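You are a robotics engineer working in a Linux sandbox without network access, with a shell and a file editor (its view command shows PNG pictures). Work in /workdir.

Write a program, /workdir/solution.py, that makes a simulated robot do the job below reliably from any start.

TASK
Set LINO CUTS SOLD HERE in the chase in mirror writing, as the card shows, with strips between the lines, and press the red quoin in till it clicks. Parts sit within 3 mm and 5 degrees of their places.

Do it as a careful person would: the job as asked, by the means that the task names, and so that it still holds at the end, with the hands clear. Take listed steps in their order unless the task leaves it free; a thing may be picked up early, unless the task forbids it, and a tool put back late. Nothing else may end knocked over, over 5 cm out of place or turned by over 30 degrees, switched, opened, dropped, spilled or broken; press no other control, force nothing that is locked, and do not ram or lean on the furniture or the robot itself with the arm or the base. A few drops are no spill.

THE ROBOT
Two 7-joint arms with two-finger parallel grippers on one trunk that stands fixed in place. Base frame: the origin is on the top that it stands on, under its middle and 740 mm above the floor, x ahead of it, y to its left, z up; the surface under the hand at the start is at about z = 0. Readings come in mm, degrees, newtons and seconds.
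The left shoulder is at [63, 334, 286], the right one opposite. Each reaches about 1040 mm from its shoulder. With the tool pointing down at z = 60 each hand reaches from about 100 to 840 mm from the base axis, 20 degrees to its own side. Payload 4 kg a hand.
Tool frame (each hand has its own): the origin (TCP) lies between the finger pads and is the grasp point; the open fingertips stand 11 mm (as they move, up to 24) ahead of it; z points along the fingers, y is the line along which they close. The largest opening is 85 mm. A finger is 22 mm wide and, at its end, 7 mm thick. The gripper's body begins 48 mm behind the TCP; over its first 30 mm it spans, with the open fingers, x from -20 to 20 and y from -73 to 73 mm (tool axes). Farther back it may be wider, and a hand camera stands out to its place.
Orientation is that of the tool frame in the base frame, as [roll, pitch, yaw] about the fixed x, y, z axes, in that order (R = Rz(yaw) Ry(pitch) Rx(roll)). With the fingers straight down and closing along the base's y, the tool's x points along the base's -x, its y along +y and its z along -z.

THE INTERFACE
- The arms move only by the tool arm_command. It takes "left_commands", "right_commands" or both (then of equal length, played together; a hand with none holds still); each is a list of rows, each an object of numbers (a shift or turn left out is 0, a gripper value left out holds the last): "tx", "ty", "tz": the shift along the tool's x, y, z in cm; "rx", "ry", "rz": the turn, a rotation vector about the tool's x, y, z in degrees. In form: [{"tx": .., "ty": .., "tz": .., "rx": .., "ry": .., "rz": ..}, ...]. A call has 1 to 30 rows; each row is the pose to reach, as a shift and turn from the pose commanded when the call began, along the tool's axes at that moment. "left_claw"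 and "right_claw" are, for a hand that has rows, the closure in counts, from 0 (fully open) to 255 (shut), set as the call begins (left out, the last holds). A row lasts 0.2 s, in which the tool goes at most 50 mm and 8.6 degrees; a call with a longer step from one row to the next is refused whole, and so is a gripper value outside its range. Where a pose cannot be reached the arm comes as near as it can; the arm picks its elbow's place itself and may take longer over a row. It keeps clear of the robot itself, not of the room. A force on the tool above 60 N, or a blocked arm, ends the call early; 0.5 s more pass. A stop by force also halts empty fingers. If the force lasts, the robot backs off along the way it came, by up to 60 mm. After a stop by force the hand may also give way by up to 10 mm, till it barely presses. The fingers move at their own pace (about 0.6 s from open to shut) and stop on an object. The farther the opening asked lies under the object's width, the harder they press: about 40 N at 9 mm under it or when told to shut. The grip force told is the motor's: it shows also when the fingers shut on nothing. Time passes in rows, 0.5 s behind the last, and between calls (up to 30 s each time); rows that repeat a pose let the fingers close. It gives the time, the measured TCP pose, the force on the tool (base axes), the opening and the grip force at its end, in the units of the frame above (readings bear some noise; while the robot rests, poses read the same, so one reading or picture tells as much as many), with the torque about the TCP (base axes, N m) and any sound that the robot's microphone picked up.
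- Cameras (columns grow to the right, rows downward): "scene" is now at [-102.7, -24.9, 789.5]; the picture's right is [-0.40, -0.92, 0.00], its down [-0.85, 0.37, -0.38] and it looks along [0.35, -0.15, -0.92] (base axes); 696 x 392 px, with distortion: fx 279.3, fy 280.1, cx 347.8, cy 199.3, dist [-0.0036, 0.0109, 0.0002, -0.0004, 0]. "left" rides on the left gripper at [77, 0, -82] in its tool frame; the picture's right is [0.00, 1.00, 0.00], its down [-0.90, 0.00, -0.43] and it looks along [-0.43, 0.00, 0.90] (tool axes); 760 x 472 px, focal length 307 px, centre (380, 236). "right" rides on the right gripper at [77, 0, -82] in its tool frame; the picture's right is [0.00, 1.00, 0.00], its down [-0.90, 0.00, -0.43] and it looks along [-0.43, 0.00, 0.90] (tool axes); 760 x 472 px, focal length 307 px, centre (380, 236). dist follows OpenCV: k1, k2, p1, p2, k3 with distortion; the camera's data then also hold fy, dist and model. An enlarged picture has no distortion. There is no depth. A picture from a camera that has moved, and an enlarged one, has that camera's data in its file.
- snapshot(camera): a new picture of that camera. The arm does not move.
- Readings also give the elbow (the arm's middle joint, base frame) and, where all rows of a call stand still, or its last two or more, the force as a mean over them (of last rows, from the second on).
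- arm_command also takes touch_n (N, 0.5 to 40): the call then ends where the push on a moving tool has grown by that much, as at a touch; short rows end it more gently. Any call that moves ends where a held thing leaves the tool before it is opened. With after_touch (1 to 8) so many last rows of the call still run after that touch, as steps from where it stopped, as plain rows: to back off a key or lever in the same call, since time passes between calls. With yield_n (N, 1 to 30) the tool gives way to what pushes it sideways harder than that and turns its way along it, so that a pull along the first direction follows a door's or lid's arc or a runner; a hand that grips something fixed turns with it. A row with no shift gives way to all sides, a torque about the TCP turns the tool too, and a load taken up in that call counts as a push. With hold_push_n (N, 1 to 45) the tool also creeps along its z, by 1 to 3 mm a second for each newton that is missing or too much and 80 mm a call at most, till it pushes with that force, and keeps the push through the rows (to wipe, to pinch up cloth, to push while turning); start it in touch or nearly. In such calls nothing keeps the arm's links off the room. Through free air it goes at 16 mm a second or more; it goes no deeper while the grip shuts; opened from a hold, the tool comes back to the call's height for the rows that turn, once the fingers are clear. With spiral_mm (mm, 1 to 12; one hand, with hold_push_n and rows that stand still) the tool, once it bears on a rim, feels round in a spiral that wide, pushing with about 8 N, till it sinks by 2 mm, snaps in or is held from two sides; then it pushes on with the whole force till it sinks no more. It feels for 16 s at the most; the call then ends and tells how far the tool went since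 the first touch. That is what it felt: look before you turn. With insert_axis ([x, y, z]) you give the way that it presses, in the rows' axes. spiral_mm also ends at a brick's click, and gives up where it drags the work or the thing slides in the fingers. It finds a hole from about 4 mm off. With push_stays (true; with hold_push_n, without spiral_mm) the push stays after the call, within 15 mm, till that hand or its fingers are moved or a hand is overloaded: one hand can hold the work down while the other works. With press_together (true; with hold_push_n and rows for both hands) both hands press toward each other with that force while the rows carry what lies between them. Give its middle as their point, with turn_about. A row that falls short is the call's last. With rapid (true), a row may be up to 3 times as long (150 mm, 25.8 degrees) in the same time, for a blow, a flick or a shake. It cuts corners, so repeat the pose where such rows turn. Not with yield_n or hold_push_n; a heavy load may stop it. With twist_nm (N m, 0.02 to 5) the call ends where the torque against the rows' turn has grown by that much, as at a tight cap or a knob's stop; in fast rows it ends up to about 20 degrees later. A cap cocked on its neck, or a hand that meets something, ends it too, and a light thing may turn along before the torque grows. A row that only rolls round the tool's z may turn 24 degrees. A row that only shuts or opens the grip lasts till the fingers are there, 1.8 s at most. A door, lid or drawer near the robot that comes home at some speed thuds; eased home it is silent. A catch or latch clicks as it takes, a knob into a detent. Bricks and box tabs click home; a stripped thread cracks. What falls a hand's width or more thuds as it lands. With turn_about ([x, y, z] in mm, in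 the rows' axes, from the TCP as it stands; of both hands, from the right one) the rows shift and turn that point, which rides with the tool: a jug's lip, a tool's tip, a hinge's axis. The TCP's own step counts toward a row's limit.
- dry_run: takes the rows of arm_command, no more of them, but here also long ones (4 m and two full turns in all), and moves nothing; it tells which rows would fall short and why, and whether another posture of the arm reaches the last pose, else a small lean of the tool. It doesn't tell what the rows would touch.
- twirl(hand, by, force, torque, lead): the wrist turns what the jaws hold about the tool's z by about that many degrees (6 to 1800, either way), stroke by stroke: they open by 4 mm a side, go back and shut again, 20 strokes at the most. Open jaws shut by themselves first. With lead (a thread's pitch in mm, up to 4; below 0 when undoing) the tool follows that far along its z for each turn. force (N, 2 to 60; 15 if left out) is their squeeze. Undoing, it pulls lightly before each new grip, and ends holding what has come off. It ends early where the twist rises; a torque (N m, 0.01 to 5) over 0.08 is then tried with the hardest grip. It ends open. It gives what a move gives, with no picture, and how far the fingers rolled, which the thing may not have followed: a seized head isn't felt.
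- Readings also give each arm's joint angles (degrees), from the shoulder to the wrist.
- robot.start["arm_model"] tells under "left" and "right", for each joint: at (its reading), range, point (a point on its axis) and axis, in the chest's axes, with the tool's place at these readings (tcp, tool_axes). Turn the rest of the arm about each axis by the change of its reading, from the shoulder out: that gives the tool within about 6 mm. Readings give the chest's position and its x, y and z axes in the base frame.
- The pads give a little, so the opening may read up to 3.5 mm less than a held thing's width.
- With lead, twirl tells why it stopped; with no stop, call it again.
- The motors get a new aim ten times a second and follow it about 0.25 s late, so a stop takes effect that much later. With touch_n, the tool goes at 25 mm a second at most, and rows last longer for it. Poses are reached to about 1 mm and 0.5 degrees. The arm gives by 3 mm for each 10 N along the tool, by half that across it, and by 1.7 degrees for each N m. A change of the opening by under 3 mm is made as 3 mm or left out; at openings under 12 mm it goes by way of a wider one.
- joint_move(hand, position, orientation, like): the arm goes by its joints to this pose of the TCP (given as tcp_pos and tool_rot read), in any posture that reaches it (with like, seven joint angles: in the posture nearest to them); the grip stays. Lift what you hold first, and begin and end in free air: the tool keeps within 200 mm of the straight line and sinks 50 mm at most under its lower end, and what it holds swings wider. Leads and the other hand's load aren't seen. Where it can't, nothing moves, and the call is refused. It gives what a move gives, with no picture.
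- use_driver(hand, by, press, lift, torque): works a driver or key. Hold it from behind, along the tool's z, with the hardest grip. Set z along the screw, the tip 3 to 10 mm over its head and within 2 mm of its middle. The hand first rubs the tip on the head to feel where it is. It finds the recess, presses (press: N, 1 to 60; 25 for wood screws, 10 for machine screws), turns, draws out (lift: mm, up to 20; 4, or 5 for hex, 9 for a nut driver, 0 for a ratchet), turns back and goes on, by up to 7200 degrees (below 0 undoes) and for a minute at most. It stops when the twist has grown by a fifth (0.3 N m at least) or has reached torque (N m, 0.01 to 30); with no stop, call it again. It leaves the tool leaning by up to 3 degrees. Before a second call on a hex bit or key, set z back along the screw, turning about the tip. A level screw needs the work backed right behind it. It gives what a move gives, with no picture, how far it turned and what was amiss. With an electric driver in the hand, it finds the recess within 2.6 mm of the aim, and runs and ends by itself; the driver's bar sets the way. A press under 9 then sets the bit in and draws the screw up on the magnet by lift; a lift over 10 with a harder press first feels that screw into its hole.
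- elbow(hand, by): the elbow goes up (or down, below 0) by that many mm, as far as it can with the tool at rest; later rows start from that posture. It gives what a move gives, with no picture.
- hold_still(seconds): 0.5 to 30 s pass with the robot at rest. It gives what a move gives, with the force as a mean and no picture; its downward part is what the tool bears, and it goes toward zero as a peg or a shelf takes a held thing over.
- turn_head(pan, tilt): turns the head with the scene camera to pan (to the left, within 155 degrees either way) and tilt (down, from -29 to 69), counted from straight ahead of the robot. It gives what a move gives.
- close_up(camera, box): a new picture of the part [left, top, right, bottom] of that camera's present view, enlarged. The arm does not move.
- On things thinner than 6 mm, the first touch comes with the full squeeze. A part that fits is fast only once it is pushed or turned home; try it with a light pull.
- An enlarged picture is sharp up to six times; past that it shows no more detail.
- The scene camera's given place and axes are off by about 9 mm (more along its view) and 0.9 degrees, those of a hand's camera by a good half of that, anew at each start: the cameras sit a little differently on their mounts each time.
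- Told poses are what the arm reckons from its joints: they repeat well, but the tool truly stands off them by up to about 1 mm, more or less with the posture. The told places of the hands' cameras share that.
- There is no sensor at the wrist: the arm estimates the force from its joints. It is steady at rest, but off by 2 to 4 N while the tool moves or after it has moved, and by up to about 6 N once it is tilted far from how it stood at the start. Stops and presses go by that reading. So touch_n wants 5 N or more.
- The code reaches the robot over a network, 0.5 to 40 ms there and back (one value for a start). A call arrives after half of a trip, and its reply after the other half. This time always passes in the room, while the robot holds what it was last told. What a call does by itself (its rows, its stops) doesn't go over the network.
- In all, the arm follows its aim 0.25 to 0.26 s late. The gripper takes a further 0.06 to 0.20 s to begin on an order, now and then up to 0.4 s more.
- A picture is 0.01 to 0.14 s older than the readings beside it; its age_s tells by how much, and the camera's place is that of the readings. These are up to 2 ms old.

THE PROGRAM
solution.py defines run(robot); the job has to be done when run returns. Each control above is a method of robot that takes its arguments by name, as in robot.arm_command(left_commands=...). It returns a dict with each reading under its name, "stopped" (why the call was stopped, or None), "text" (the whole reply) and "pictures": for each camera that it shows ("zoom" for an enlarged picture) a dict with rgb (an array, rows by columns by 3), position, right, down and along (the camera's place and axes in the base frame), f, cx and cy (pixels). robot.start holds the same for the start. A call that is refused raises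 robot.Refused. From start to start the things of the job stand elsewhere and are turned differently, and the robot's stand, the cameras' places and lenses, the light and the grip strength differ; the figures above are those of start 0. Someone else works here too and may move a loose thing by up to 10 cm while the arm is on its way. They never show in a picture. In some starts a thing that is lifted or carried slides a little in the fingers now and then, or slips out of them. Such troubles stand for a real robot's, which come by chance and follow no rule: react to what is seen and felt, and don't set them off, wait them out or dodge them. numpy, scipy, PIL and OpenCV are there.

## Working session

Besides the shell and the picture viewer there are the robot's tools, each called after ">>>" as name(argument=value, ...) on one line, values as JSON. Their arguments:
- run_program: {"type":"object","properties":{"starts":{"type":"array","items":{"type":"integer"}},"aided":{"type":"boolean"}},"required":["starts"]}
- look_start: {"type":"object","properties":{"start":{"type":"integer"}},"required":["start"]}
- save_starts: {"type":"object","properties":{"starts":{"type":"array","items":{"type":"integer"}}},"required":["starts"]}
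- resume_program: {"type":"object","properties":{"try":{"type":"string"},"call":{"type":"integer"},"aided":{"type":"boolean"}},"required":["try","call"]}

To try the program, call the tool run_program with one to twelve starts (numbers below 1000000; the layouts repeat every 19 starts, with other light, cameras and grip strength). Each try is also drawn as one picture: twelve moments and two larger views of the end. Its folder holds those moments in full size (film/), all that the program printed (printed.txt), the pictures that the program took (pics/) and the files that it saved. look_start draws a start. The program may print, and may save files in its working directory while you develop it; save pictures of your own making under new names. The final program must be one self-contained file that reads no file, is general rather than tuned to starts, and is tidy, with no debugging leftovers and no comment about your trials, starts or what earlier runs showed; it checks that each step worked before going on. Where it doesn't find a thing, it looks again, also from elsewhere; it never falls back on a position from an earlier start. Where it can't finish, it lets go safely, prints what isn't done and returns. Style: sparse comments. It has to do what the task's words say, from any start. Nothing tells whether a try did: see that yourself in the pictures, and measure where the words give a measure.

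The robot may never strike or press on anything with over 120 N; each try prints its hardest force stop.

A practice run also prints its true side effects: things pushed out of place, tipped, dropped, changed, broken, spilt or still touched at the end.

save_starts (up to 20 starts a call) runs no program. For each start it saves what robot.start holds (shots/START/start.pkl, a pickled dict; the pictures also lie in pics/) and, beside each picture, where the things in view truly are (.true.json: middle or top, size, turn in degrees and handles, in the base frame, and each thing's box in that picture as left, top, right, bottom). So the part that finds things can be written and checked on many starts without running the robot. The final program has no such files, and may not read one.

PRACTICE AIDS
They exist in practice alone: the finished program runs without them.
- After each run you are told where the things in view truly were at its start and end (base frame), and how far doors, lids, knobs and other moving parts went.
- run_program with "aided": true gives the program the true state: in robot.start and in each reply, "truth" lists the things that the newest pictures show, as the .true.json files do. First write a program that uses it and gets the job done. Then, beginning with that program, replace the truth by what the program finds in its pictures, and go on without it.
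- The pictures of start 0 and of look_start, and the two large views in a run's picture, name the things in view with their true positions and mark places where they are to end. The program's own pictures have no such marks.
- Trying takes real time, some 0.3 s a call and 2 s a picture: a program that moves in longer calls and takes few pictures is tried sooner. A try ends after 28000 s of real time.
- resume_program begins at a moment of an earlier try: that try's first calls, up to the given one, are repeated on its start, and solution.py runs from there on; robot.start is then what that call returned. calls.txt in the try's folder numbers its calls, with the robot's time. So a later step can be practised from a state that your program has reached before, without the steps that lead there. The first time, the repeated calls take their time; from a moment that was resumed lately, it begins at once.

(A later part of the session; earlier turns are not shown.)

View /workdir/runs/063_start528/film.png

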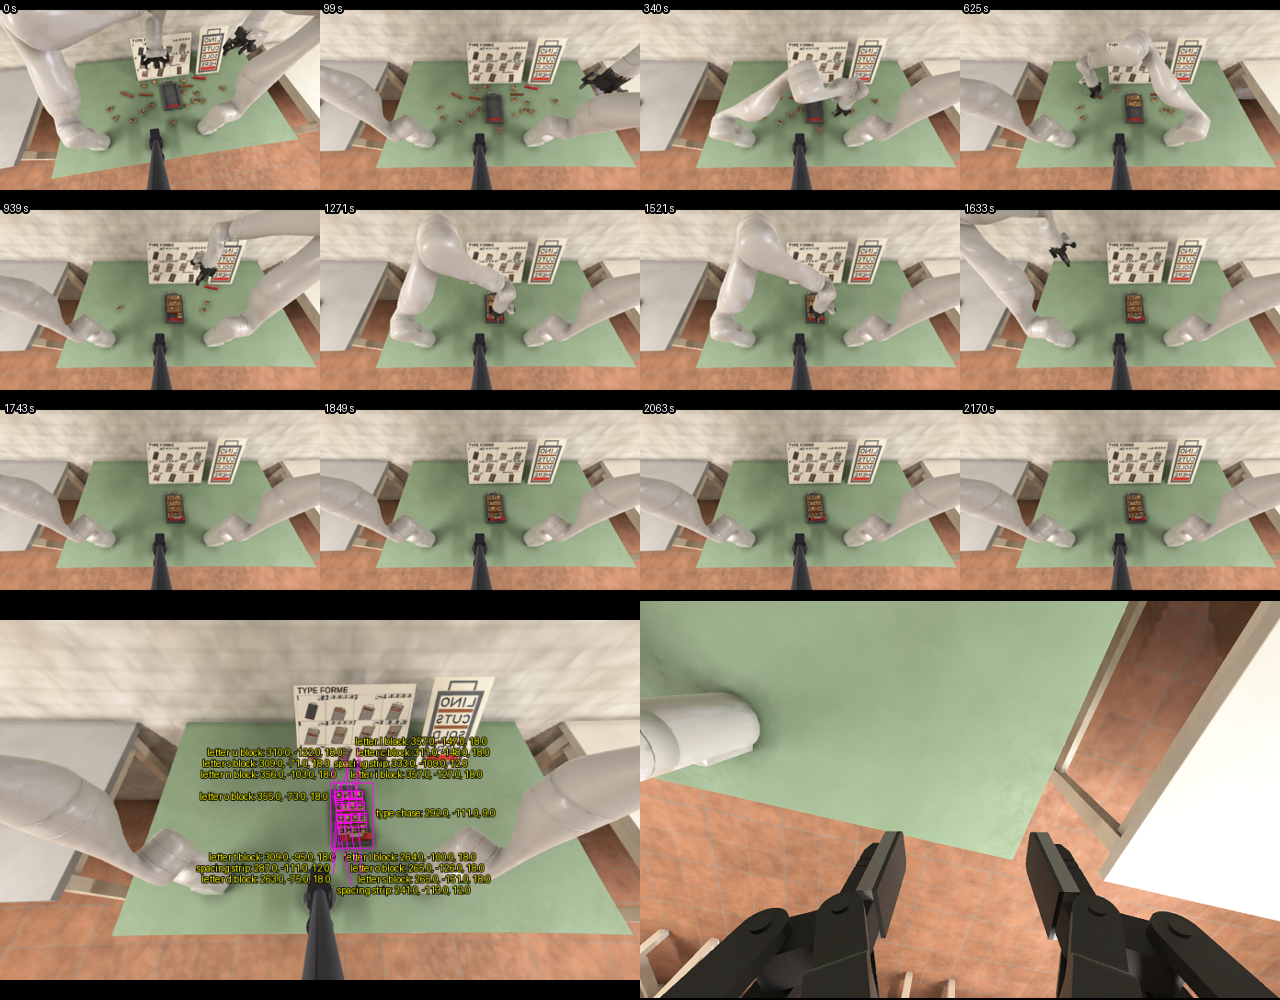

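```bash
cd /workdir && ls runs/063_start528/pics/*.png | sed 's/.*\///' | sort -n | awk -F_ '$1>=590 && $1<=775' | tr '\n' ' '; sed -n '680,720p' runs/063_start528/calls.txt | tr '\n' ';'; cat dev/m.py; cat dev/lib.py | head -60
```

```text
593_left.png 598_zoom.png 602_left.png 603_zoom.png 608_left.png 613_right.png 617_zoom.png 621_right.png 622_zoom.png 628_right.png 630_right.png 632_right.png 637_right.png 640_right.png 642_scene.png 643_scene.png 646_right.png 658_right.png 660_right.png 663_right.png 666_right.png 671_scene.png 684_right.png 714_left.png 718_zoom.png 721_left.png 722_zoom.png 757_scene.png 758_scene.png 759_zoom.png 762_left.png 763_left.png 764_zoom.png 767_scene.png 768_zoom.png 771_left.png 680 1253.2 s arm_command;681 1256.1 s arm_command;682 1260.3 s arm_command;683 1261.2 s arm_command;684 1262.7 s arm_command;685 1265.0 s arm_command;686 1267.9 s arm_command;687 1270.8 s arm_command;688 1273.7 s arm_command;689 1276.7 s arm_command;690 1279.6 s arm_command;691 1283.7 s arm_command;692 1284.6 s arm_command;693 1286.1 s arm_command;694 1288.5 s arm_command;695 1291.5 s arm_command;696 1294.4 s arm_command;697 1297.3 s arm_command;698 1300.2 s arm_command;699 1303.1 s arm_command;700 1307.3 s arm_command;701 1308.2 s arm_command;702 1312.5 s arm_command;703 1316.4 s arm_command;704 1316.4 s snapshot;705 1316.8 s snapshot;706 1317.5 s close_up;707 1321.5 s arm_command;708 1325.5 s arm_command;709 1325.5 s snapshot;710 1325.7 s snapshot;711 1326.5 s close_up;712 1330.6 s arm_command;713 1334.5 s arm_command;714 1334.5 s snapshot;715 1335.2 s close_up;716 1339.3 s arm_command;717 1343.2 s arm_command;718 1343.2 s snapshot;719 1345.2 s arm_command;720 1347.7 s arm_command;exec(open('/workdir/dev/lib.py').read())
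# usage: m.py cols scale files...
ims=[]
for f in sys.argv[3:]:
    im=cv2.imread(f); s=float(sys.argv[2]); im=cv2.resize(im,None,fx=s,fy=s,interpolation=cv2.INTER_AREA if s<1 else cv2.INTER_CUBIC)
    cv2.putText(im,f.split('/')[-3][-7:]+' '+f.split('/')[-1][:-4],(4,14),0,0.45,(0,255,255),1); ims.append(im)
montage(ims,int(sys.argv[1]))
import glob,pickle,json,time,sys
for _f in sorted(glob.glob('/workdir/dev/src/*.py')): exec(compile(open(_f).read(),_f,'exec'))
View.__init__.__defaults__=(Room(),)
def room_of(B):
    r=Room(); r.boards=B; return r
np.set_printoptions(suppress=True,precision=2,linewidth=200)
def truth(s):
    th={}
    for c in ['scene','left','right']:
        for x in json.load(open(f'/workdir/shots/{s}/pics/000_{c}.true.json'))['things']: th[(x['name'],tuple(x['centre']))]=x
    return [(x['name'].split()[1].upper() if 'letter' in x['name'] else x['name'].split()[1],frame(*x['centre'][:2],0,x['yaw'])) for x in th.values()]
def start(s): return pickle.load(open(f'/workdir/shots/{s}/start.pkl','rb'))
def draw(im,view,pts,col=(0,0,255),s=1):
    for u,v in (view.project(pts)+.5)*s-.5: cv2.circle(im,(int(round(u*16)),int(round(v*16))),12,col,-1,cv2.LINE_AA,4)
def montage(ims,cols,name='a.png'):
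    H=max(i.shape[0] for i in ims);W=max(i.shape[1] for i in ims)
    ims=[np.pad(i,((0,H-i.shape[0]),(0,W-i.shape[1]),(0,0))) for i in ims]
    while len(ims)%cols: ims.append(ims[0]*0)
    cv2.imwrite('/workdir/pics/'+name,np.vstack([np.hstack(ims[k:k+cols]) for k in range(0,len(ims),cols)]))
def loadpic(path):
    p=json.load(open(path.replace('.png','.json'))); p['rgb']=cv2.imread(path)[:,:,::-1].copy(); return p
def picmap(run):
    calls=[int(l.split()[0]) for l in open(f'/workdir/runs/{run}/calls.txt') if l.split()[-1] in('snapshot','close_up')]
    files=sorted([f for f in glob.glob(f'/workdir/runs/{run}/pics/*.png') if not f.split('/')[-1].startswith('000')],key=lambda f:int(f.split('/')[-1].split('_')[0]))
    return dict(zip(calls,files))
```

```bash
cd /workdir && P=runs/063_start528/pics; python3 dev/m.py 3 0.8 $P/714_left.png $P/718_zoom.png $P/721_left.png $P/722_zoom.png $P/762_left.png $P/763_left.png $P/764_zoom.png $P/771_left.png $P/1083_left.png
```

```text
(no output)
```

View /workdir/pics/a.png

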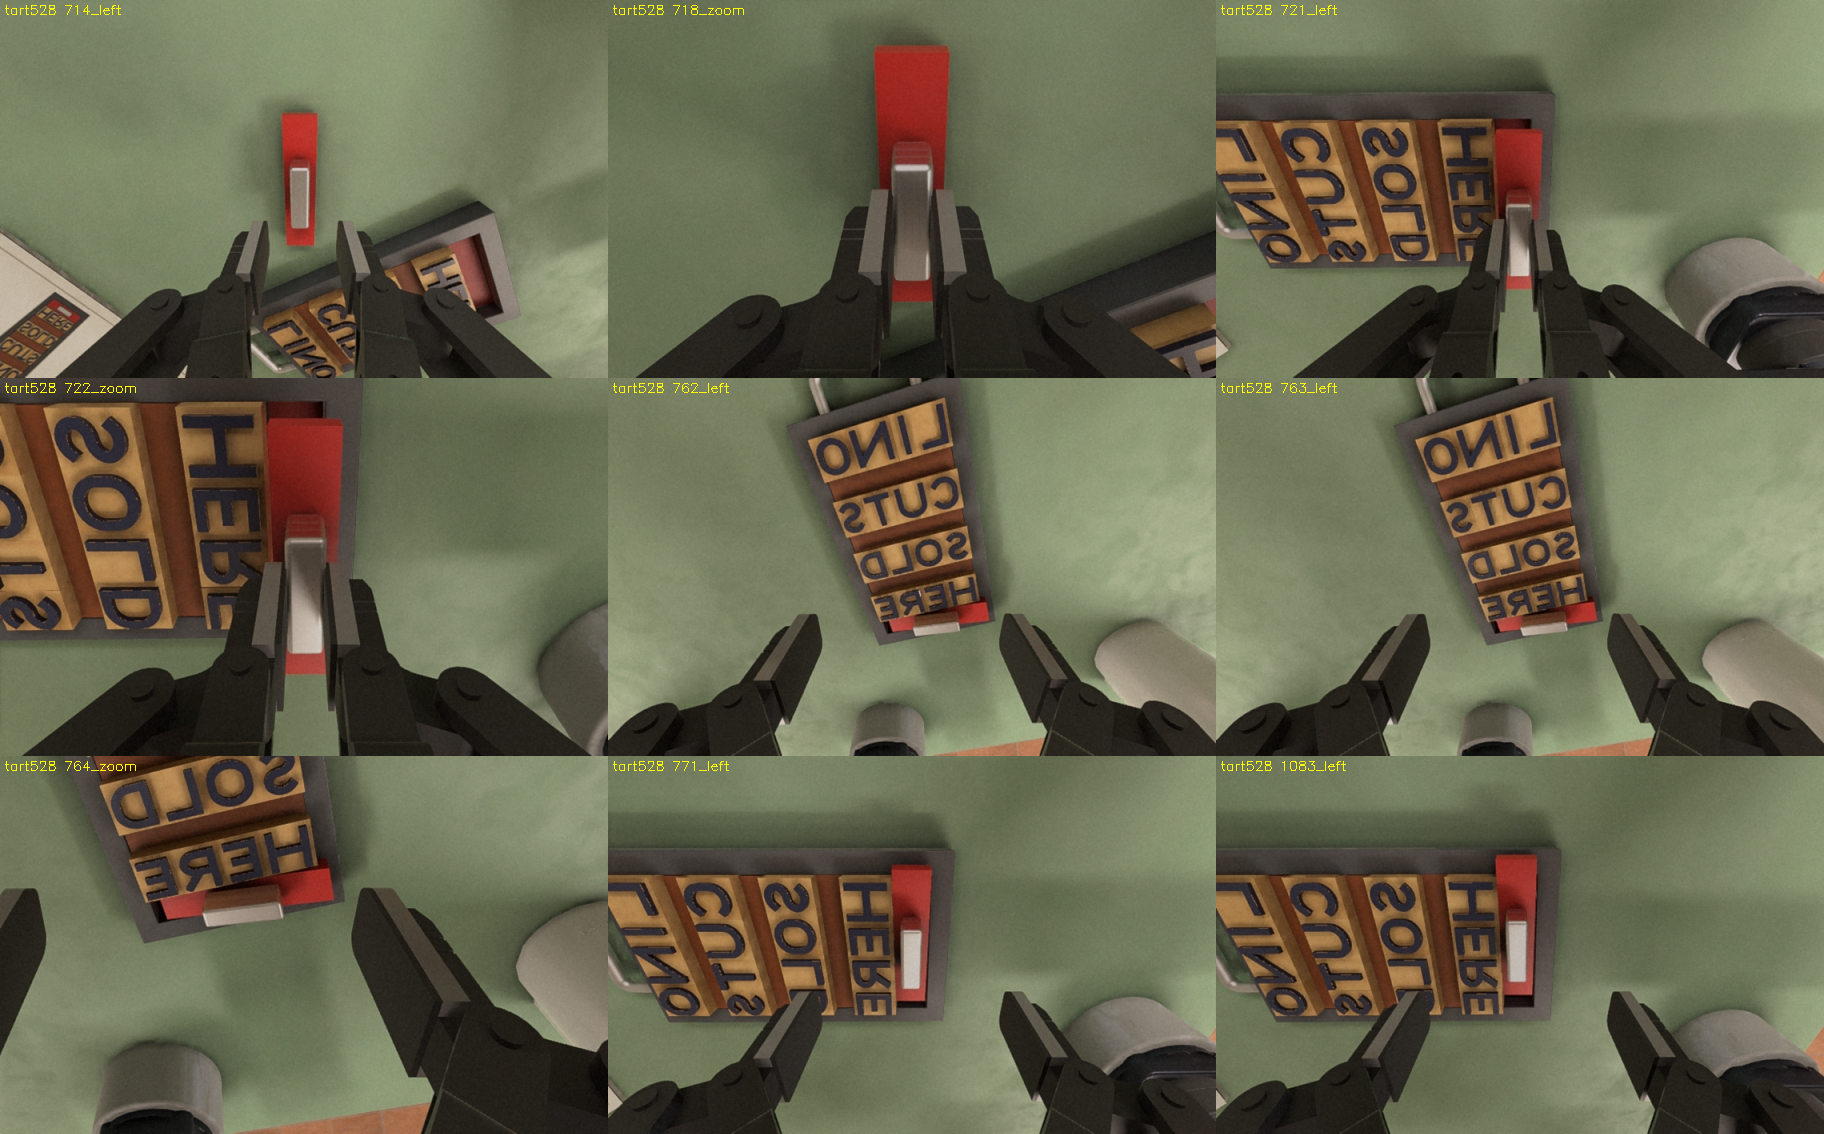

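```bash
cd /workdir && cat dev/build.py && cat dev/src/a_model.py
```

```text
import glob,sys
s=''.join(open(f).read() for f in sorted(glob.glob('/workdir/dev/src/*.py')))
for extra in sys.argv[1:]: s+='\n\n'+open('/workdir/dev/'+extra+'.py').read()
compile(s,'solution.py','exec'); open('/workdir/solution.py','w').write(s); print(len(s.splitlines()),'lines')
"""Sets LINO CUTS SOLD HERE in the chase, strips between the lines, and presses the quoin in.

Lengths are in mm and angles in degrees; poses are 4x4 matrices. A part's frame lies in the
middle of its underside, with y toward the top of its letter. The chase's y points to its handle.
"""
import re
from collections import Counter
from contextlib import suppress
from functools import lru_cache
from itertools import groupby, product

import cv2
import numpy as np
from scipy.ndimage import gaussian_filter1d, maximum_filter
from scipy.optimize import least_squares
from scipy.spatial.transform import Rotation

LINES = ("LINO", "CUTS", "SOLD", "HERE")
WIDTH = dict(C=25, D=26, E=23, H=28, I=16, L=24, N=32, O=28, R=26, S=22, T=25, U=28)
BODY, FACE, STROKE = 20.0, 23.0, 4.4
SIZE = {letter: (width, 30, BODY) for letter, width in WIDTH.items()}
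SIZE.update(strip=(100, 16, 12), quoin=(100, 22, 12))
KNOB, CHAMFER = (44, 12, 30), 2.0
SYMMETRIC = ("H", "I", "N", "O", "S", "strip", "quoin")
OUTER, INNER, RIM, BED = (64.4, 109.6), (50.7, 96.0), 18.0, 6.0
MARK, HANDLE = -74.2, (38.0, 142.0)
BOARDS, LEAN, PROP = dict(card=(200, 328), sheet=(416, 298)), 30.0, 86.0
SHELF_DEPTH, SHELF_HEIGHT = 150.0, 750.0
DOWN = np.diag([-1.0, 1.0, -1.0, 1.0])


class Trouble(Exception):
    """A step did not work, but may when it is tried again."""


class Blocked(Trouble):
    """An arm does not get to where it is sent."""


class Lost(Exception):
    """The job cannot go on."""


# ---------------------------------------------------------------- geometry

def frame(x=0.0, y=0.0, z=0.0, yaw=0.0, pitch=0.0, roll=0.0):
    pose = np.eye(4)
    pose[:3, :3] = Rotation.from_euler("xyz", [roll, pitch, yaw], degrees=True).as_matrix()
    pose[:3, 3] = x, y, z
    return pose


def twist(vector):
    pose = frame(*vector[:3])
    pose[:3, :3] = Rotation.from_rotvec(vector[3:], degrees=True).as_matrix()
    return pose


def untwist(pose):
    return np.r_[pose[:3, 3], Rotation.from_matrix(pose[:3, :3]).as_rotvec(degrees=True)]


def relative(base, pose):
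    return np.linalg.inv(base) @ pose


def apply(pose, points):
    return np.asarray(points, float) @ pose[:3, :3].T + pose[:3, 3]


def yaw_of(pose):
    return np.degrees(np.arctan2(pose[1, 0], pose[0, 0]))


def apart(a, b):
    return np.linalg.norm(a[:2, 3] - b[:2, 3])


def wrap(angle):
    return (angle + 180) % 360 - 180


def unit(vectors):
    return vectors / np.maximum(np.linalg.norm(vectors, axis=-1, keepdims=True), 1e-9)


def ramp(value, low, high):
    return np.clip((value - low) / (high - low), 0, 1)


def box(pose, low, high, margin):
    return np.linalg.inv(pose), low, high, margin


def box_distance(points, low, high):
    outside = np.maximum(np.asarray(low) - points, points - np.asarray(high))
    return np.linalg.norm(np.maximum(outside, 0), axis=-1) + np.minimum(outside.max(-1), 0)


def corners(size):
    return np.array(list(product((-0.5, 0.5), (-0.5, 0.5), (0, 1)))) * size


def slant(pose):
    """How far the pose's z axis is from upright."""
    return np.degrees(np.arccos(np.clip(pose[2, 2], -1, 1)))


def fingertip(gap):
    """How far the fingertips stand ahead of the TCP at this opening."""
    return np.sqrt(57.15 ** 2 - (gap / 2 - 4.9) ** 2) - 32.4


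# ---------------------------------------------------------------- shapes of the parts

def arc(x, y, rx, ry, start, end):
    angles = np.radians(np.linspace(start, end, 13))
    return list(zip(x + rx * np.cos(angles), y + ry * np.sin(angles)))


def strokes(letter):
    """Middle lines of a letter as it is seen on its block, that is mirrored."""
    a, h, top = WIDTH[letter] / 2 - 4.7, 10.3, 12.5
    side = a + STROKE / 2
    stem, left = [(a, -top), (a, top)], [(-a, -top), (-a, top)]
    hook = [(-6.75, 6.7)] + arc(0, 5.15, a, 5.15, 135, -90)
    bow = [(-8.4, 5.6)] + arc(0, 2.5, a, a, 130, 0)
    return {
        "C": [bow + [(x, -y) for x, y in bow[::-1]]],
        "D": [stem, [(a, h)] + arc(0, 2, a, a, 90, 180) + arc(0, -2, a, a, 180, 270) + [(a, -h)]],
        "E": [stem, [(a, h), (-side, h)], [(a, 0), (-6.3, 0)], [(a, -h), (-side, -h)]],
        "H": [stem, left, [(-a, 0), (a, 0)]],
        "I": [[(0, -top), (0, top)]],
        "L": [stem, [(a, -h), (-side, -h)]],
        "N": [stem, left, [(-a, -10.5), (a, 10.5)]],
        "O": [arc(0, 1, a, a, 0, 180) + arc(0, -1, a, a, 180, 360) + [(a, 1)]],
        "R": [stem, [(a, h)] + arc(-2.3, 4.7, 5.6, 5.6, 90, 270) + [(a, -0.9)], [(0, -0.9), (-8.8, -11.3)]],
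        "S": [hook + [(-x, -y) for x, y in hook[-2::-1]]],
        "T": [[(-side, h), (side, h)], [(0, h), (0, -top)]],
        "U": [[(-a, top)] + arc(0, -1, a, a, 180, 360) + [(a, top)]],
    }[letter]


@lru_cache(None)
def glyph(letter):
    """The letter as a picture of 0.1 mm a pixel; rows run along y and the middle is at 200."""
    picture = np.zeros((401, 401), np.uint8)
    y, x = (np.mgrid[:401, :401] - 200) / 10
    for line in strokes(letter):
        line = np.array(line)
        for start, end in zip(line, line[1:]):
            u, v = unit(end - start)
            along = (x - start[0]) * u + (y - start[1]) * v
            across = (x - start[0]) * v - (y - start[1]) * u
            picture[(along >= 0) & (along <= np.linalg.norm(end - start)) & (abs(across) <= STROKE / 2)] = 1
        for joint in line[1:-1]:
            picture[np.hypot(x - joint[0], y - joint[1]) <= STROKE / 2] = 1
    return picture.astype(np.float32)


def colour_of(kind):
    return "wood" if kind in WIDTH else kind


def kinds_of(colour):
    return tuple(kind for kind in SIZE if colour_of(kind) == colour)


def height_of(kind):
    return FACE if kind in WIDTH else KNOB[2] if kind == "quoin" else SIZE[kind][2]


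def stance(kind, pitch=0, roll=0):
    """The pose of a part that is turned so and lies on the origin."""
    turn = frame(pitch=pitch, roll=roll)
    points = apply(turn, corners((*SIZE[kind][:2], height_of(kind))))
    return frame(*-points.mean(0)[:2], -points[:, 2].min()) @ turn


def stances(kind):
    """All the ways in which a part can lie."""
    turns = [(0, 0), (0, 90)] + [(90, 0)] * (kind in WIDTH) + [(0, 180)] * (kind != "strip")
    turns += [(0, -90), (-90, 0)] * (kind not in SYMMETRIC)
    return [stance(kind, *turn) for turn in turns]


class Part:
    def __init__(self, kind, pose, sure=True):
        self.kind, self.pose, self.sure = kind, pose, sure

    def middle(self):
        return apply(self.pose, (0, 0, SIZE[self.kind][2] / 2))

    def turns_needed(self):
        return round(slant(self.pose) / 90)

    def stands_on_table(self):
        return not self.turns_needed() and self.pose[2, 3] < 1

    def solids(self):
        return [SIZE[self.kind], KNOB] if self.kind == "quoin" else [(*SIZE[self.kind][:2], height_of(self.kind))]

    def boxes(self, margin):
        return [box(self.pose, *corners(size)[[0, -1]], margin) for size in self.solids()]

    def outline(self):
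        return apply(self.pose, corners(SIZE[self.kind]))

    def distance(self, point):
        return min(box_distance(apply(inverse, point), low, high) for inverse, low, high, _ in self.boxes(0))


def sample(picture, pixels):
    maps = np.asarray(pixels, np.float32).reshape(-1, pixels.shape[-2], 2)
    values = cv2.remap(picture, maps, None, cv2.INTER_LINEAR, borderMode=cv2.BORDER_REPLICATE)
    return values.reshape(pixels.shape[:-1] + picture.shape[2:])


# Mixes of red, green and blue that rise across an edge, going outward, and the power that the colours are raised to:
# a blurred edge between bright and dark is steepest at its true place only in linear light.
INTO_WOOD, OFF_WOOD, OFF_RED = (1, -0.2, -0.8, 1.8), (-1, 0.8, 0.2, 1.8), (-1, 1.2, 0, 1.5)
INTO_GREEN, LIGHTER, DARKER = (-0.5, 1, -0.5, 1), (0.33, 0.33, 0.33, 1), (-0.33, -0.33, -0.33, 1)


def edge(points, normals, near, far, mix):
    """Rows of x, y, the normal, the edge's height on a side facing the camera or away, and the mix."""
    return np.c_[points, normals, np.tile([near, far, *mix], (len(points), 1))]


def rectangle(half_x, half_y, step):
    points, normals = [], []
    for sign in (-1, 1):
        for x in np.linspace(1.5 - half_x, half_x - 1.5, max(8, int(2 * half_x / step))):
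            points.append((x, sign * half_y)), normals.append((0, sign))
        for y in np.linspace(1.5 - half_y, half_y - 1.5, max(8, int(2 * half_y / step))):
            points.append((sign * half_x, y)), normals.append((sign, 0))
    return np.array(points), np.array(normals, float)


@lru_cache(None)
def letter_edges(letter):
    soft = cv2.GaussianBlur(glyph(letter), (0, 0), 3)
    contours = cv2.findContours((soft > 0.5).astype(np.uint8), cv2.RETR_LIST, cv2.CHAIN_APPROX_NONE)[0]
    pixels = np.vstack([contour[::8, 0] for contour in contours])
    column, row = pixels.T
    slope = np.stack([part[row, column] for part in np.gradient(soft)[::-1]], axis=1)
    steep = np.linalg.norm(slope, axis=1)
    points = (pixels - unit(slope) * ((soft[row, column] - 0.5) / steep)[:, None] - 200) / 10
    return edge(points, -unit(slope), BODY, FACE, INTO_WOOD)[steep > 0.93 * np.median(steep)]


@lru_cache(None)
def part_edges(kind):
    x, y, z = SIZE[kind]
    if kind in WIDTH:
        return np.vstack([letter_edges(kind), edge(*rectangle(x / 2, y / 2, 1.5), 0, z, OFF_WOOD)])
    points, normals = rectangle(x / 2, y / 2, 1.5)
    keep, ends = (abs(points[:, 0]) > 30) | (kind == "strip"), normals[:, 0] != 0
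    return np.vstack([edge(points[keep], normals[keep], CHAMFER * (kind == "quoin"), z, OFF_RED),
                      edge(points[ends], normals[ends], z, np.nan, DARKER)])


def chase_edges(filled_to=INNER[1]):
    """The top edges of the rim; its foot is lost in shadow."""
    points, normals = rectangle(*OUTER, 2.5)
    free = (normals[:, 1] < 1) | (abs(points[:, 0]) > 40)
    points, normals = points[free], normals[free]
    outer = [edge(points, normals, RIM, np.nan, DARKER), edge(points, normals, np.nan, RIM, INTO_GREEN)]
    points, normals = rectangle(*INNER, 2.5)
    free = (points[:, 1] < filled_to - 25) | (filled_to >= INNER[1])
    return np.vstack(outer + [edge(points[free], normals[free], np.nan, RIM, LIGHTER)])


def on_board(across, up):
    """The points of a grid on a leaning board, in the frame of the middle of its foot."""
    across, up = np.reshape(np.meshgrid(across, up), (2, -1))
    return np.c_[across, up * np.sin(np.radians(LEAN)), 3 + up * np.cos(np.radians(LEAN))]


def board_corners(name, pose):
    width, height = BOARDS[name]
    return apply(pose, on_board((-width / 2, width / 2), (0, height)))


def board_boxes(boards, margin):
    """The boards with what they lean on: a narrow prop for the card, a full stand for the sheet."""
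    boxes = []
    for name, pose in boards.items():
        width, height = BOARDS[name]
        for half, depth in ((width / 2, 130),) if name == "sheet" else ((width / 2, 12), (PROP / 2, 130)):
            boxes.append(box(pose @ frame(roll=-LEAN), (-half, -1.5, 0), (half, depth, height + 5), margin))
    return boxes


def board_marks(name):
    """What a board should show: a colour, 1 for its presence or -1 for its absence, and where."""
    half, sides = BOARDS[name][0] / 2, np.array([[-1], [1]])
    across, up, bar = np.linspace(9 - half, half - 9, 12), np.linspace(10, 170, 6), np.linspace(-58, 58, 6)
    marks = [("paper", 1, on_board(across, (3, 8))), ("table", 1, on_board(across, (-4, -10)) * (1, 2, 0)),
             ("paper", 1, on_board(sides * (half - 3, half - 8), up)),
             ("paper", -1, on_board(sides * (half + 3, half + 9), up / 2))]
    if name == "sheet":
        pictures = [on_board(x + bar[::2] / 6, y + bar[1::2] / 3) for x, y in ((-153, 218), (-26, 50), (126, 46))]
        return marks + [("paper", 1, on_board((-95, 48, 172), up[:3]))] + [("paper", -1, points) for points in pictures]
    return marks + [("quoin", 1, on_board(bar, (37, 53))), ("strip", 1, on_board(bar, (108, 165, 223))),
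                    ("paper", -1, on_board(sides * 72, up + 10))]
```

```bash
cd /workdir && cat dev/src/d_arm.py
```

```text
# ---------------------------------------------------------------- arms

class Camera:
    def __init__(self, robot, name, room, arm=None):
        self.robot, self.name, self.room, self.arm = robot, name, room, arm
        self.fix, self.gains, self.wide, self.mount = np.zeros(6), np.ones(3, np.float32), None, None

    def view(self, reply, name):
        self.room.listen(reply)
        picture = reply["pictures"][name]
        if not self.arm:
            return View(picture, self.fix, self.gains, self.room)
        view = View(dict(picture, position=apply(self.arm.tool, CAMERA)), self.fix, self.gains, self.room)
        view.hide_fingers(self.arm.tool, self.arm.gap)
        return view

    def carrier(self):
        return self.arm.tool if self.arm else frame()

    def look(self):
        reply = self.robot.snapshot(camera=self.name)
        gains = white_balance(reply["pictures"][self.name]["rgb"])
        self.gains = self.gains if gains is None else gains
        self.wide = self.view(reply, self.name)
        self.mount = relative(self.carrier(), self.wide.told)
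        return self.wide

    def enlarge(self, point, zoom):
        """A close-up of what lies around a point."""
        size = np.array(self.wide.rgb.shape[1::-1])
        half = size / np.clip(zoom, 1, 6) / 2
        middle = np.clip(self.wide.project(point, self.carrier() @ self.mount @ twist(self.fix)), half, size - half)
        bounds = [int(round(value)) for value in np.r_[middle - half, middle + half]]
        return self.view(self.robot.close_up(camera=self.name, box=bounds), "zoom")


class Arm:
    def __init__(self, robot, side, room):
        self.robot, self.side, self.room = robot, side, room
        self.camera = Camera(robot, side, room, self)
        self.other = self.held = self.seen = None
        self.random = np.random.default_rng(0)
        self.parked, self.calibrated, self.width, self.asked, self.trail = False, False, 0.0, 0.0, []
        self.read(robot.start)
        self.aim, self.at_rest = self.tool, self.bulk()

    def read(self, reply):
        def reading(name):
            return np.array(reply[f"{self.side}_{name}"], float)

        self.room.listen(reply)
        self.tool = frame(*reading("tcp_pos"), *reading("tool_rot")[::-1])
        self.gap, self.force, self.elbow = float(reading("finger_gap")), reading("contact_force"), reading("elbow")
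        self.joints = reading("joint angles")
        self.flipped = self.joints[5] < 0
        self.last_joint = wrap(self.joints[6] + 180 * self.flipped) * (1 if self.side == "left" else -1)

    def rows(self, poses):
        steps = np.array([untwist(relative(self.aim, pose)) for pose in poses]) / [10, 10, 10, 1, 1, 1]
        return [dict(zip(("tx", "ty", "tz", "rx", "ry", "rz"), step)) for step in steps.tolist()]

    def check_hold(self):
        """Fingers that have closed further are empty, or have caught the part again so that it hangs lower."""
        empty = self.gap < self.asked + 3
        if self.held and (empty or self.gap < self.width - 4):
            kind, self.aim, self.width = self.held.kind, self.tool, self.gap
            self.held = None if empty else Part(kind, frame(z=12) @ self.held.pose)
            raise Trouble(f"the {kind} slipped {'out of' if empty else 'in'} the fingers")

    def follow(self, poses, opening=None, **options):
        """Moves through the poses, a row each; why it was stopped, if it was."""
        if opening is not None:
            counts = np.interp(opening, (0, 11.2, 22, 32, 52, 85.2), (255, 220, 190, 160, 100, 0))
            options[f"{self.side}_claw"], self.asked = int(round(counts)), opening
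        self.parked = False
        for batch in np.array_split(np.array(poses), (len(poses) + 20) // 21):
            reply = self.robot.arm_command(**{f"{self.side}_commands": self.rows(batch)}, **options)
            self.read(reply)
            self.check_hold()
            lag = untwist(relative(batch[-1], self.tool))
            pushing, short = "hold_push_n" in options, np.linalg.norm(lag[:3]) > 6 or np.linalg.norm(lag[3:]) > 3
            if reply["stopped"] or pushing or short:
                self.aim = self.tool
                return reply["stopped"] or not pushing and "fell short"
            # The commanded pose is never told, so it is tracked and drawn toward the readings in free air.
            self.aim = batch[-1] @ twist(lag * (0 if "touch_n" in options else 0.25))
        return None

    def glide(self, poses, opening=None):
        """Like follow, through free air; close to a fixture the hand goes slowly and stops at a touch."""
        tight = self.squeeze([self.aim, *poses], self.shape(opening)).max() > 4
        return self.follow(poses, opening, touch_n=12) if tight else self.follow(poses, opening)

    def line(self, goals, step, start=None):
        """Poses along straight lines through the goals."""
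        poses, state = [], state_of(self.aim if start is None else start)
        for goal in goals:
            end = state_of(goal)
            end[3] = state[3] + wrap(end[3] - state[3])
            poses, state = poses + list(between(state, end, step, min(7.5, step))), end
        return poses

    def grip(self, opening):
        self.follow([self.aim] * 3, opening)
        self.width = self.gap

    def tips_at(self, point):
        """The pose, turned as now, that has the lowest corner of the shut fingertips at the point's height."""
        shift = point - apply(self.aim, (0, 0, fingertip(0))) + (0, 0, 11 * abs(self.aim[2, 0]))
        return frame(*shift) @ self.aim

    def let_go(self, wider):
        self.held = None
        self.grip(self.gap + wider)

    def lowest(self):
        """The height of the lowest corner of the fingers and what they hold."""
        shape = self.shape()
        return apply(self.aim, shape[shape[:, 3] == 0, :3])[:, 2].min()

    def rise(self, height=55.0):
        if self.lowest() < height - 1:
            self.glide(self.line([frame(z=height - self.lowest()) @ self.aim], 12))

    def lay_down(self):
        """Lowers what the hand holds straight down until it touches, and lets go."""
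        if self.held:
            self.follow(self.line([frame(z=-self.lowest()) @ self.aim], 4), touch_n=6)
            self.let_go(12)

    def see_held(self):
        """Measures how the part sits in the fingers: once it is gripped, and then how far it has slid down."""
        held, edges = self.held, part_edges(self.held.kind)
        view = self.camera.enlarge(apply(self.tool @ held.pose, (0, 0, 8)), 3.5 if held.kind in WIDTH else 1.6)
        if self.seen is None:
            pose, share = fit_part(view, held.kind, self.tool @ held.pose, (3, 2, 1, 0.6), GRIPPED)
        else:
            fits = [view.fit(edges, frame(z=-slide) @ view.pose @ self.seen, (0.7, 0.6), (0.05, 0.2, 1, 0, 0.3, 0.3))
                    for slide in range(8)]
            pose, share = fits[np.argmax([share - 0.01 * slide for slide, (_, share) in enumerate(fits)])]
        if share < 0.45:
            raise Trouble(f"the {held.kind} does not sit well in the fingers")
        self.seen, held.pose = relative(view.pose, pose), relative(self.tool, pose)

    def shape(self, opening=None):
        hand, held = hand_shape(self.gap if opening is None else opening), self.held
        if held:
            points = np.vstack([corners(SIZE[held.kind]) * (share, 1, 1) for share in (1, 0.35)])
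            hand = np.vstack([hand, np.c_[apply(held.pose, points), np.zeros(len(points))]])
        return hand

    def bulk(self):
        """The arm as it stands, as obstacles for the other one."""
        middles, radii = arm_shape(self.side, self.tool[None], self.elbow[None], self.shape())
        return [box(frame(*middle), 0, 0, radius + 25) for middle, radius in zip(middles[0], radii) if radius > 0]

    def obstacles(self, beside=None):
        return self.room.boxes(beside) + self.other.at_rest

    def room_at(self, poses, hand=None, beside=None):
        """For each pose, the least distance from the arm's limits and the least from any obstacle."""
        gaps = clearances(self.side, poses, self.shape() if hand is None else hand, self.obstacles(beside))
        return gaps[:, :LIMITS].min(1), gaps[:, LIMITS:].min(1)

    def squeeze(self, poses, hand):
        """For each pose, how much of the usual room to the fixtures it gives up, where that is allowed at all."""
        if self.room.doubt >= DOUBT:
            return np.zeros(len(poses))
        return np.maximum(-clearances(self.side, poses, hand, self.room.fixtures(DOUBT))[:, LIMITS:-1].min(1), 0)

    def detours(self, start, end):
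        """Stops to try on a way: round the shoulder, round the chase, back the way the hand came, and at random."""
        hub = SHOULDER[self.side][:2] @ (1, 1j)
        ends = np.array([start[:2], end[:2]]) @ (1, 1j) - hub
        middle = hub + abs(ends).mean() * np.exp(1j * np.angle(ends).mean())
        yield np.r_[middle.real, middle.imag, (start + end)[2:] / 2]
        if self.held:
            around = product((-105, 0, 105), (self.room.filled_to() - 50, -150, 180), [0])
            places = apply(self.room.chase, list(around))[:, :2]
            legs = np.linalg.norm(places[:, None] - [start[:2], end[:2]], axis=2)
            for index in np.argsort(legs.sum(1)):
                yield np.r_[places[index], (start + legs[index, 0] / legs[index].sum() * (end - start))[2:]]
        yield from (start + shift for shift in self.trail)
        for spread in np.linspace(0.2, 2, 500):
            offset = spread * self.random.normal(size=6) * [90, 90, 60 * spread, 35, 10, 10]
            offset[2] = abs(offset[2])
            yield start + self.random.uniform(-0.2, 1.2, 3).clip(0, 1)[[0, 0, 0, 1, 2, 2]] * (end - start) + offset

    def route(self, goal, opening, shunned=()):
        """The states at the corners of a free way to the goal that carries nothing over what is shunned; or None."""
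        ends, start, end = np.array([self.aim, goal]), state_of(self.aim), state_of(goal)
        _, bearings, lasts, _ = posture(self.side, ends)
        wound = self.last_joint + wrap(lasts[0] - self.last_joint)
        turn = bearings[1] - bearings[0] - lasts[1] + wound
        end[3] = start[3] + turn + wrap(end[3] - start[3] - turn)
        hand, obstacles = self.shape(max(self.gap, opening or 0)), self.obstacles()

        def gaps(poses):
            aside = [box_distance(apply(inverse, poses[:, :3, 3]), low, high) - margin
                     for inverse, low, high, margin in shunned]
            return np.column_stack([clearances(self.side, poses, hand, obstacles), *aside])

        allowed, tight = np.minimum(gaps(ends).min(0), 0) - 1, self.squeeze(ends, hand)
        if abs(wound) > 180:
            # The last joint has to unwind through the range that it otherwise keeps out of.
            allowed[LAST_LIMIT] = -np.inf

        def roomy(poses):
            """Room that is given up at an end has to come back on the way from it."""
            away = np.linalg.norm(poses[:, None, :3, 3] - ends[:, :3, 3], axis=2)
            return (self.squeeze(poses, hand) <= np.maximum(tight - away / 10, 0).max(1) + 2).all()

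        def free(a, b):
            return (gaps(between(a, b, 22)) >= allowed).all() and roomy(between(a, b, 6 if tight.any() else 22))

        def extend(ways, stop):
            nearest = sorted(ways[1:], key=lambda way: np.linalg.norm(way[-1] - stop))[:2]
            return next((way + [stop] for way in ways[:1] + nearest if free(way[-1], stop)), None)

        def tightened(way):
            """Draws the stops of a high way down and in, so that what is carried cannot fall far."""
            for _, index, axes in product(range(4), range(1, len(way) - 1), (1, np.eye(6)[2])):
                before, stop, after = way[index - 1:index + 2]
                if stop[2] > max(start[2], end[2]) + 15:
                    nearer = (stop + share * axes * ((before + after) / 2 - stop) for share in (0.7, 0.4, 0.15))
                    way[index] = next((new for new in nearer if free(before, new) and free(new, after)), stop)
            return way

        if free(start, end):
            return [start, end]
        trees = [[start]], [[end]]
        for stop in self.detours(start, end):
            if free(stop, stop):
                ways = [extend(tree, stop) for tree in trees]
                if all(ways):
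                    way = ways[0] + ways[1][-2::-1]
                    return tightened(way) if self.held else way
                for tree, way in zip(trees, ways):
                    tree += [way] if way else []
        return None

    def travel(self, goal, opening=None):
        stops = self.held and self.route(goal, opening, self.room.shunned()) or self.route(goal, opening)
        if stops is None:
            raise Blocked(f"the {self.side} hand finds no free way")
        self.trail = [stop - stops[-1] for stop in stops[-2::-1]]
        poses = np.vstack([between(a, b, 35) for a, b in zip(stops, stops[1:])] + [[goal]])
        # The elbow wanders as the hand moves, so it is put back up: more often near the wall or with a leaning hand.
        rows = int(np.interp(self.room.off_wall(SHOULDER[self.side]), (150, 350, 550), (3, 6, 20)))
        rows = min(rows, 5) if poses[:, 2, 2].max() > -0.9 or self.squeeze(poses, self.shape(opening)).any() else rows
        for batch in np.array_split(poses, (len(poses) + rows - 1) // rows):
            self.raise_elbow(30 + 2 * rows)
            stopped = self.glide(batch, opening)
            if stopped:
                raise Blocked(f"the {self.side} hand was stopped on its way: {stopped}")
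        self.raise_elbow(30 + 2 * rows)

    def raise_elbow(self, leeway):
        if np.linalg.norm(posture(self.side, self.tool[None])[0][0] - self.elbow) > leeway:
            self.read(self.robot.elbow(hand=self.side, by=300))
        swing, lift, spin, bend, roll, pitch, last = self.joints
        # An upright upper arm may have spun about itself, or the wrist flipped over; either would run into a stop.
        spun = abs(spin) > 80 and abs(lift) < 30
        if spun and self.tool[2, 3] > 130 or self.flipped and self.tool[2, 3] > 300:
            angles = Rotation.from_matrix(self.aim[:3, :3]).as_euler("xyz", degrees=True)
            roll, last = wrap(np.add((roll, last), 180 * self.flipped))
            like = [swing - spin, lift * np.cos(np.radians(spin)), 0, bend, roll, abs(pitch), last]
            with suppress(self.robot.Refused):
                self.read(self.robot.joint_move(hand=self.side, position=self.aim[:3, 3].tolist(),
                                                orientation=angles.tolist(), like=[float(angle) for angle in like]))

    def get_clear(self):
        """Shifts the hand, without turning it, the shortest way to where the whole arm has room."""
        shifts = np.array(sorted(product(range(-180, 181, 30), repeat=3), key=np.linalg.norm))
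        ways = state_of(self.aim) + np.c_[shifts, 0 * shifts][:, None] * np.linspace(0, 1, 5)[:, None]
        gaps = clearances(self.side, poses_of(ways.reshape(-1, 6)), self.shape(), self.obstacles())
        lack = np.minimum(gaps.reshape(len(shifts), 5, -1), 0)
        steady = (np.diff(lack, axis=1) > -0.5).all((1, 2))
        best = np.where(steady, lack[:, -1].sum(1), -np.inf).argmax()
        stopped = best and self.follow(between(ways[best, 0], ways[best, -1], 20))
        if stopped:
            raise Blocked(f"the {self.side} arm is hemmed in")

    def travel_to_best(self, goals, costs, opening=None):
        """Goes to the cheapest of the goals that it can get to; whether there was one."""
        reach, room = self.room_at(goals, self.shape(opening))
        costs = np.asarray(costs) + 30 * ramp(-reach, -40, 0) + 30 * ramp(-room, -20, 0)
        for index in [index for index in np.argsort(costs) if min(reach[index], room[index]) > 0][:5]:
            try:
                self.travel(goals[index], opening)
                return True
            except Blocked:
                self.rise()
        return False

    def face(self, point, distance, yaw=None, slope=8):
        """Brings the hand's camera to look down at a point, about `slope` off the vertical."""
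        goals, costs = [], []
        yaw = state_of(self.aim)[3] if yaw is None else yaw
        for turn, pitch, more in product(range(-180, 180, 15), (15, 0, -15, -30, 30), (0, 60, 140)):
            pose = frame(yaw=yaw + turn, pitch=pitch) @ DOWN
            pose[:3, 3] = point - apply(pose, CAMERA + GAZE * (distance + more))
            if pose[2, 3] > 80:
                goals.append(pose)
                costs.append(0.6 * abs(turn) + abs(18 - pitch - slope) + more / 3)
        return self.travel_to_best(goals, costs, 85)

    def park(self):
        """Raises the hand and swings it out of the way of the other arm and of the scene camera."""
        if self.parked:
            return
        self.rise()
        outward = 1 if self.side == "left" else -1
        goals, costs = [], []
        perches = ((400, 380, 0), (290, 400, 0), (290, 470, 0), (750, 470, -40), (880, 470, -60))
        for bearing, turn, (radius, height, pitch) in product(range(75, -40, -5), (0, -90, 90, 180), perches):
            swing = frame(*SHOULDER[self.side][:2], height, outward * bearing)
            goals.append(swing @ frame(x=radius, pitch=pitch) @ frame(yaw=180 + turn) @ DOWN)
            spin = abs(wrap(state_of(goals[-1])[3] - state_of(self.aim)[3]))
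            costs.append(-3 * bearing + (height + abs(radius - 400) / 2 + spin) / 10)
        if not self.travel_to_best(goals, costs):
            raise Blocked(f"the {self.side} arm cannot get out of the way")
        self.parked, self.at_rest = True, self.bulk()
```

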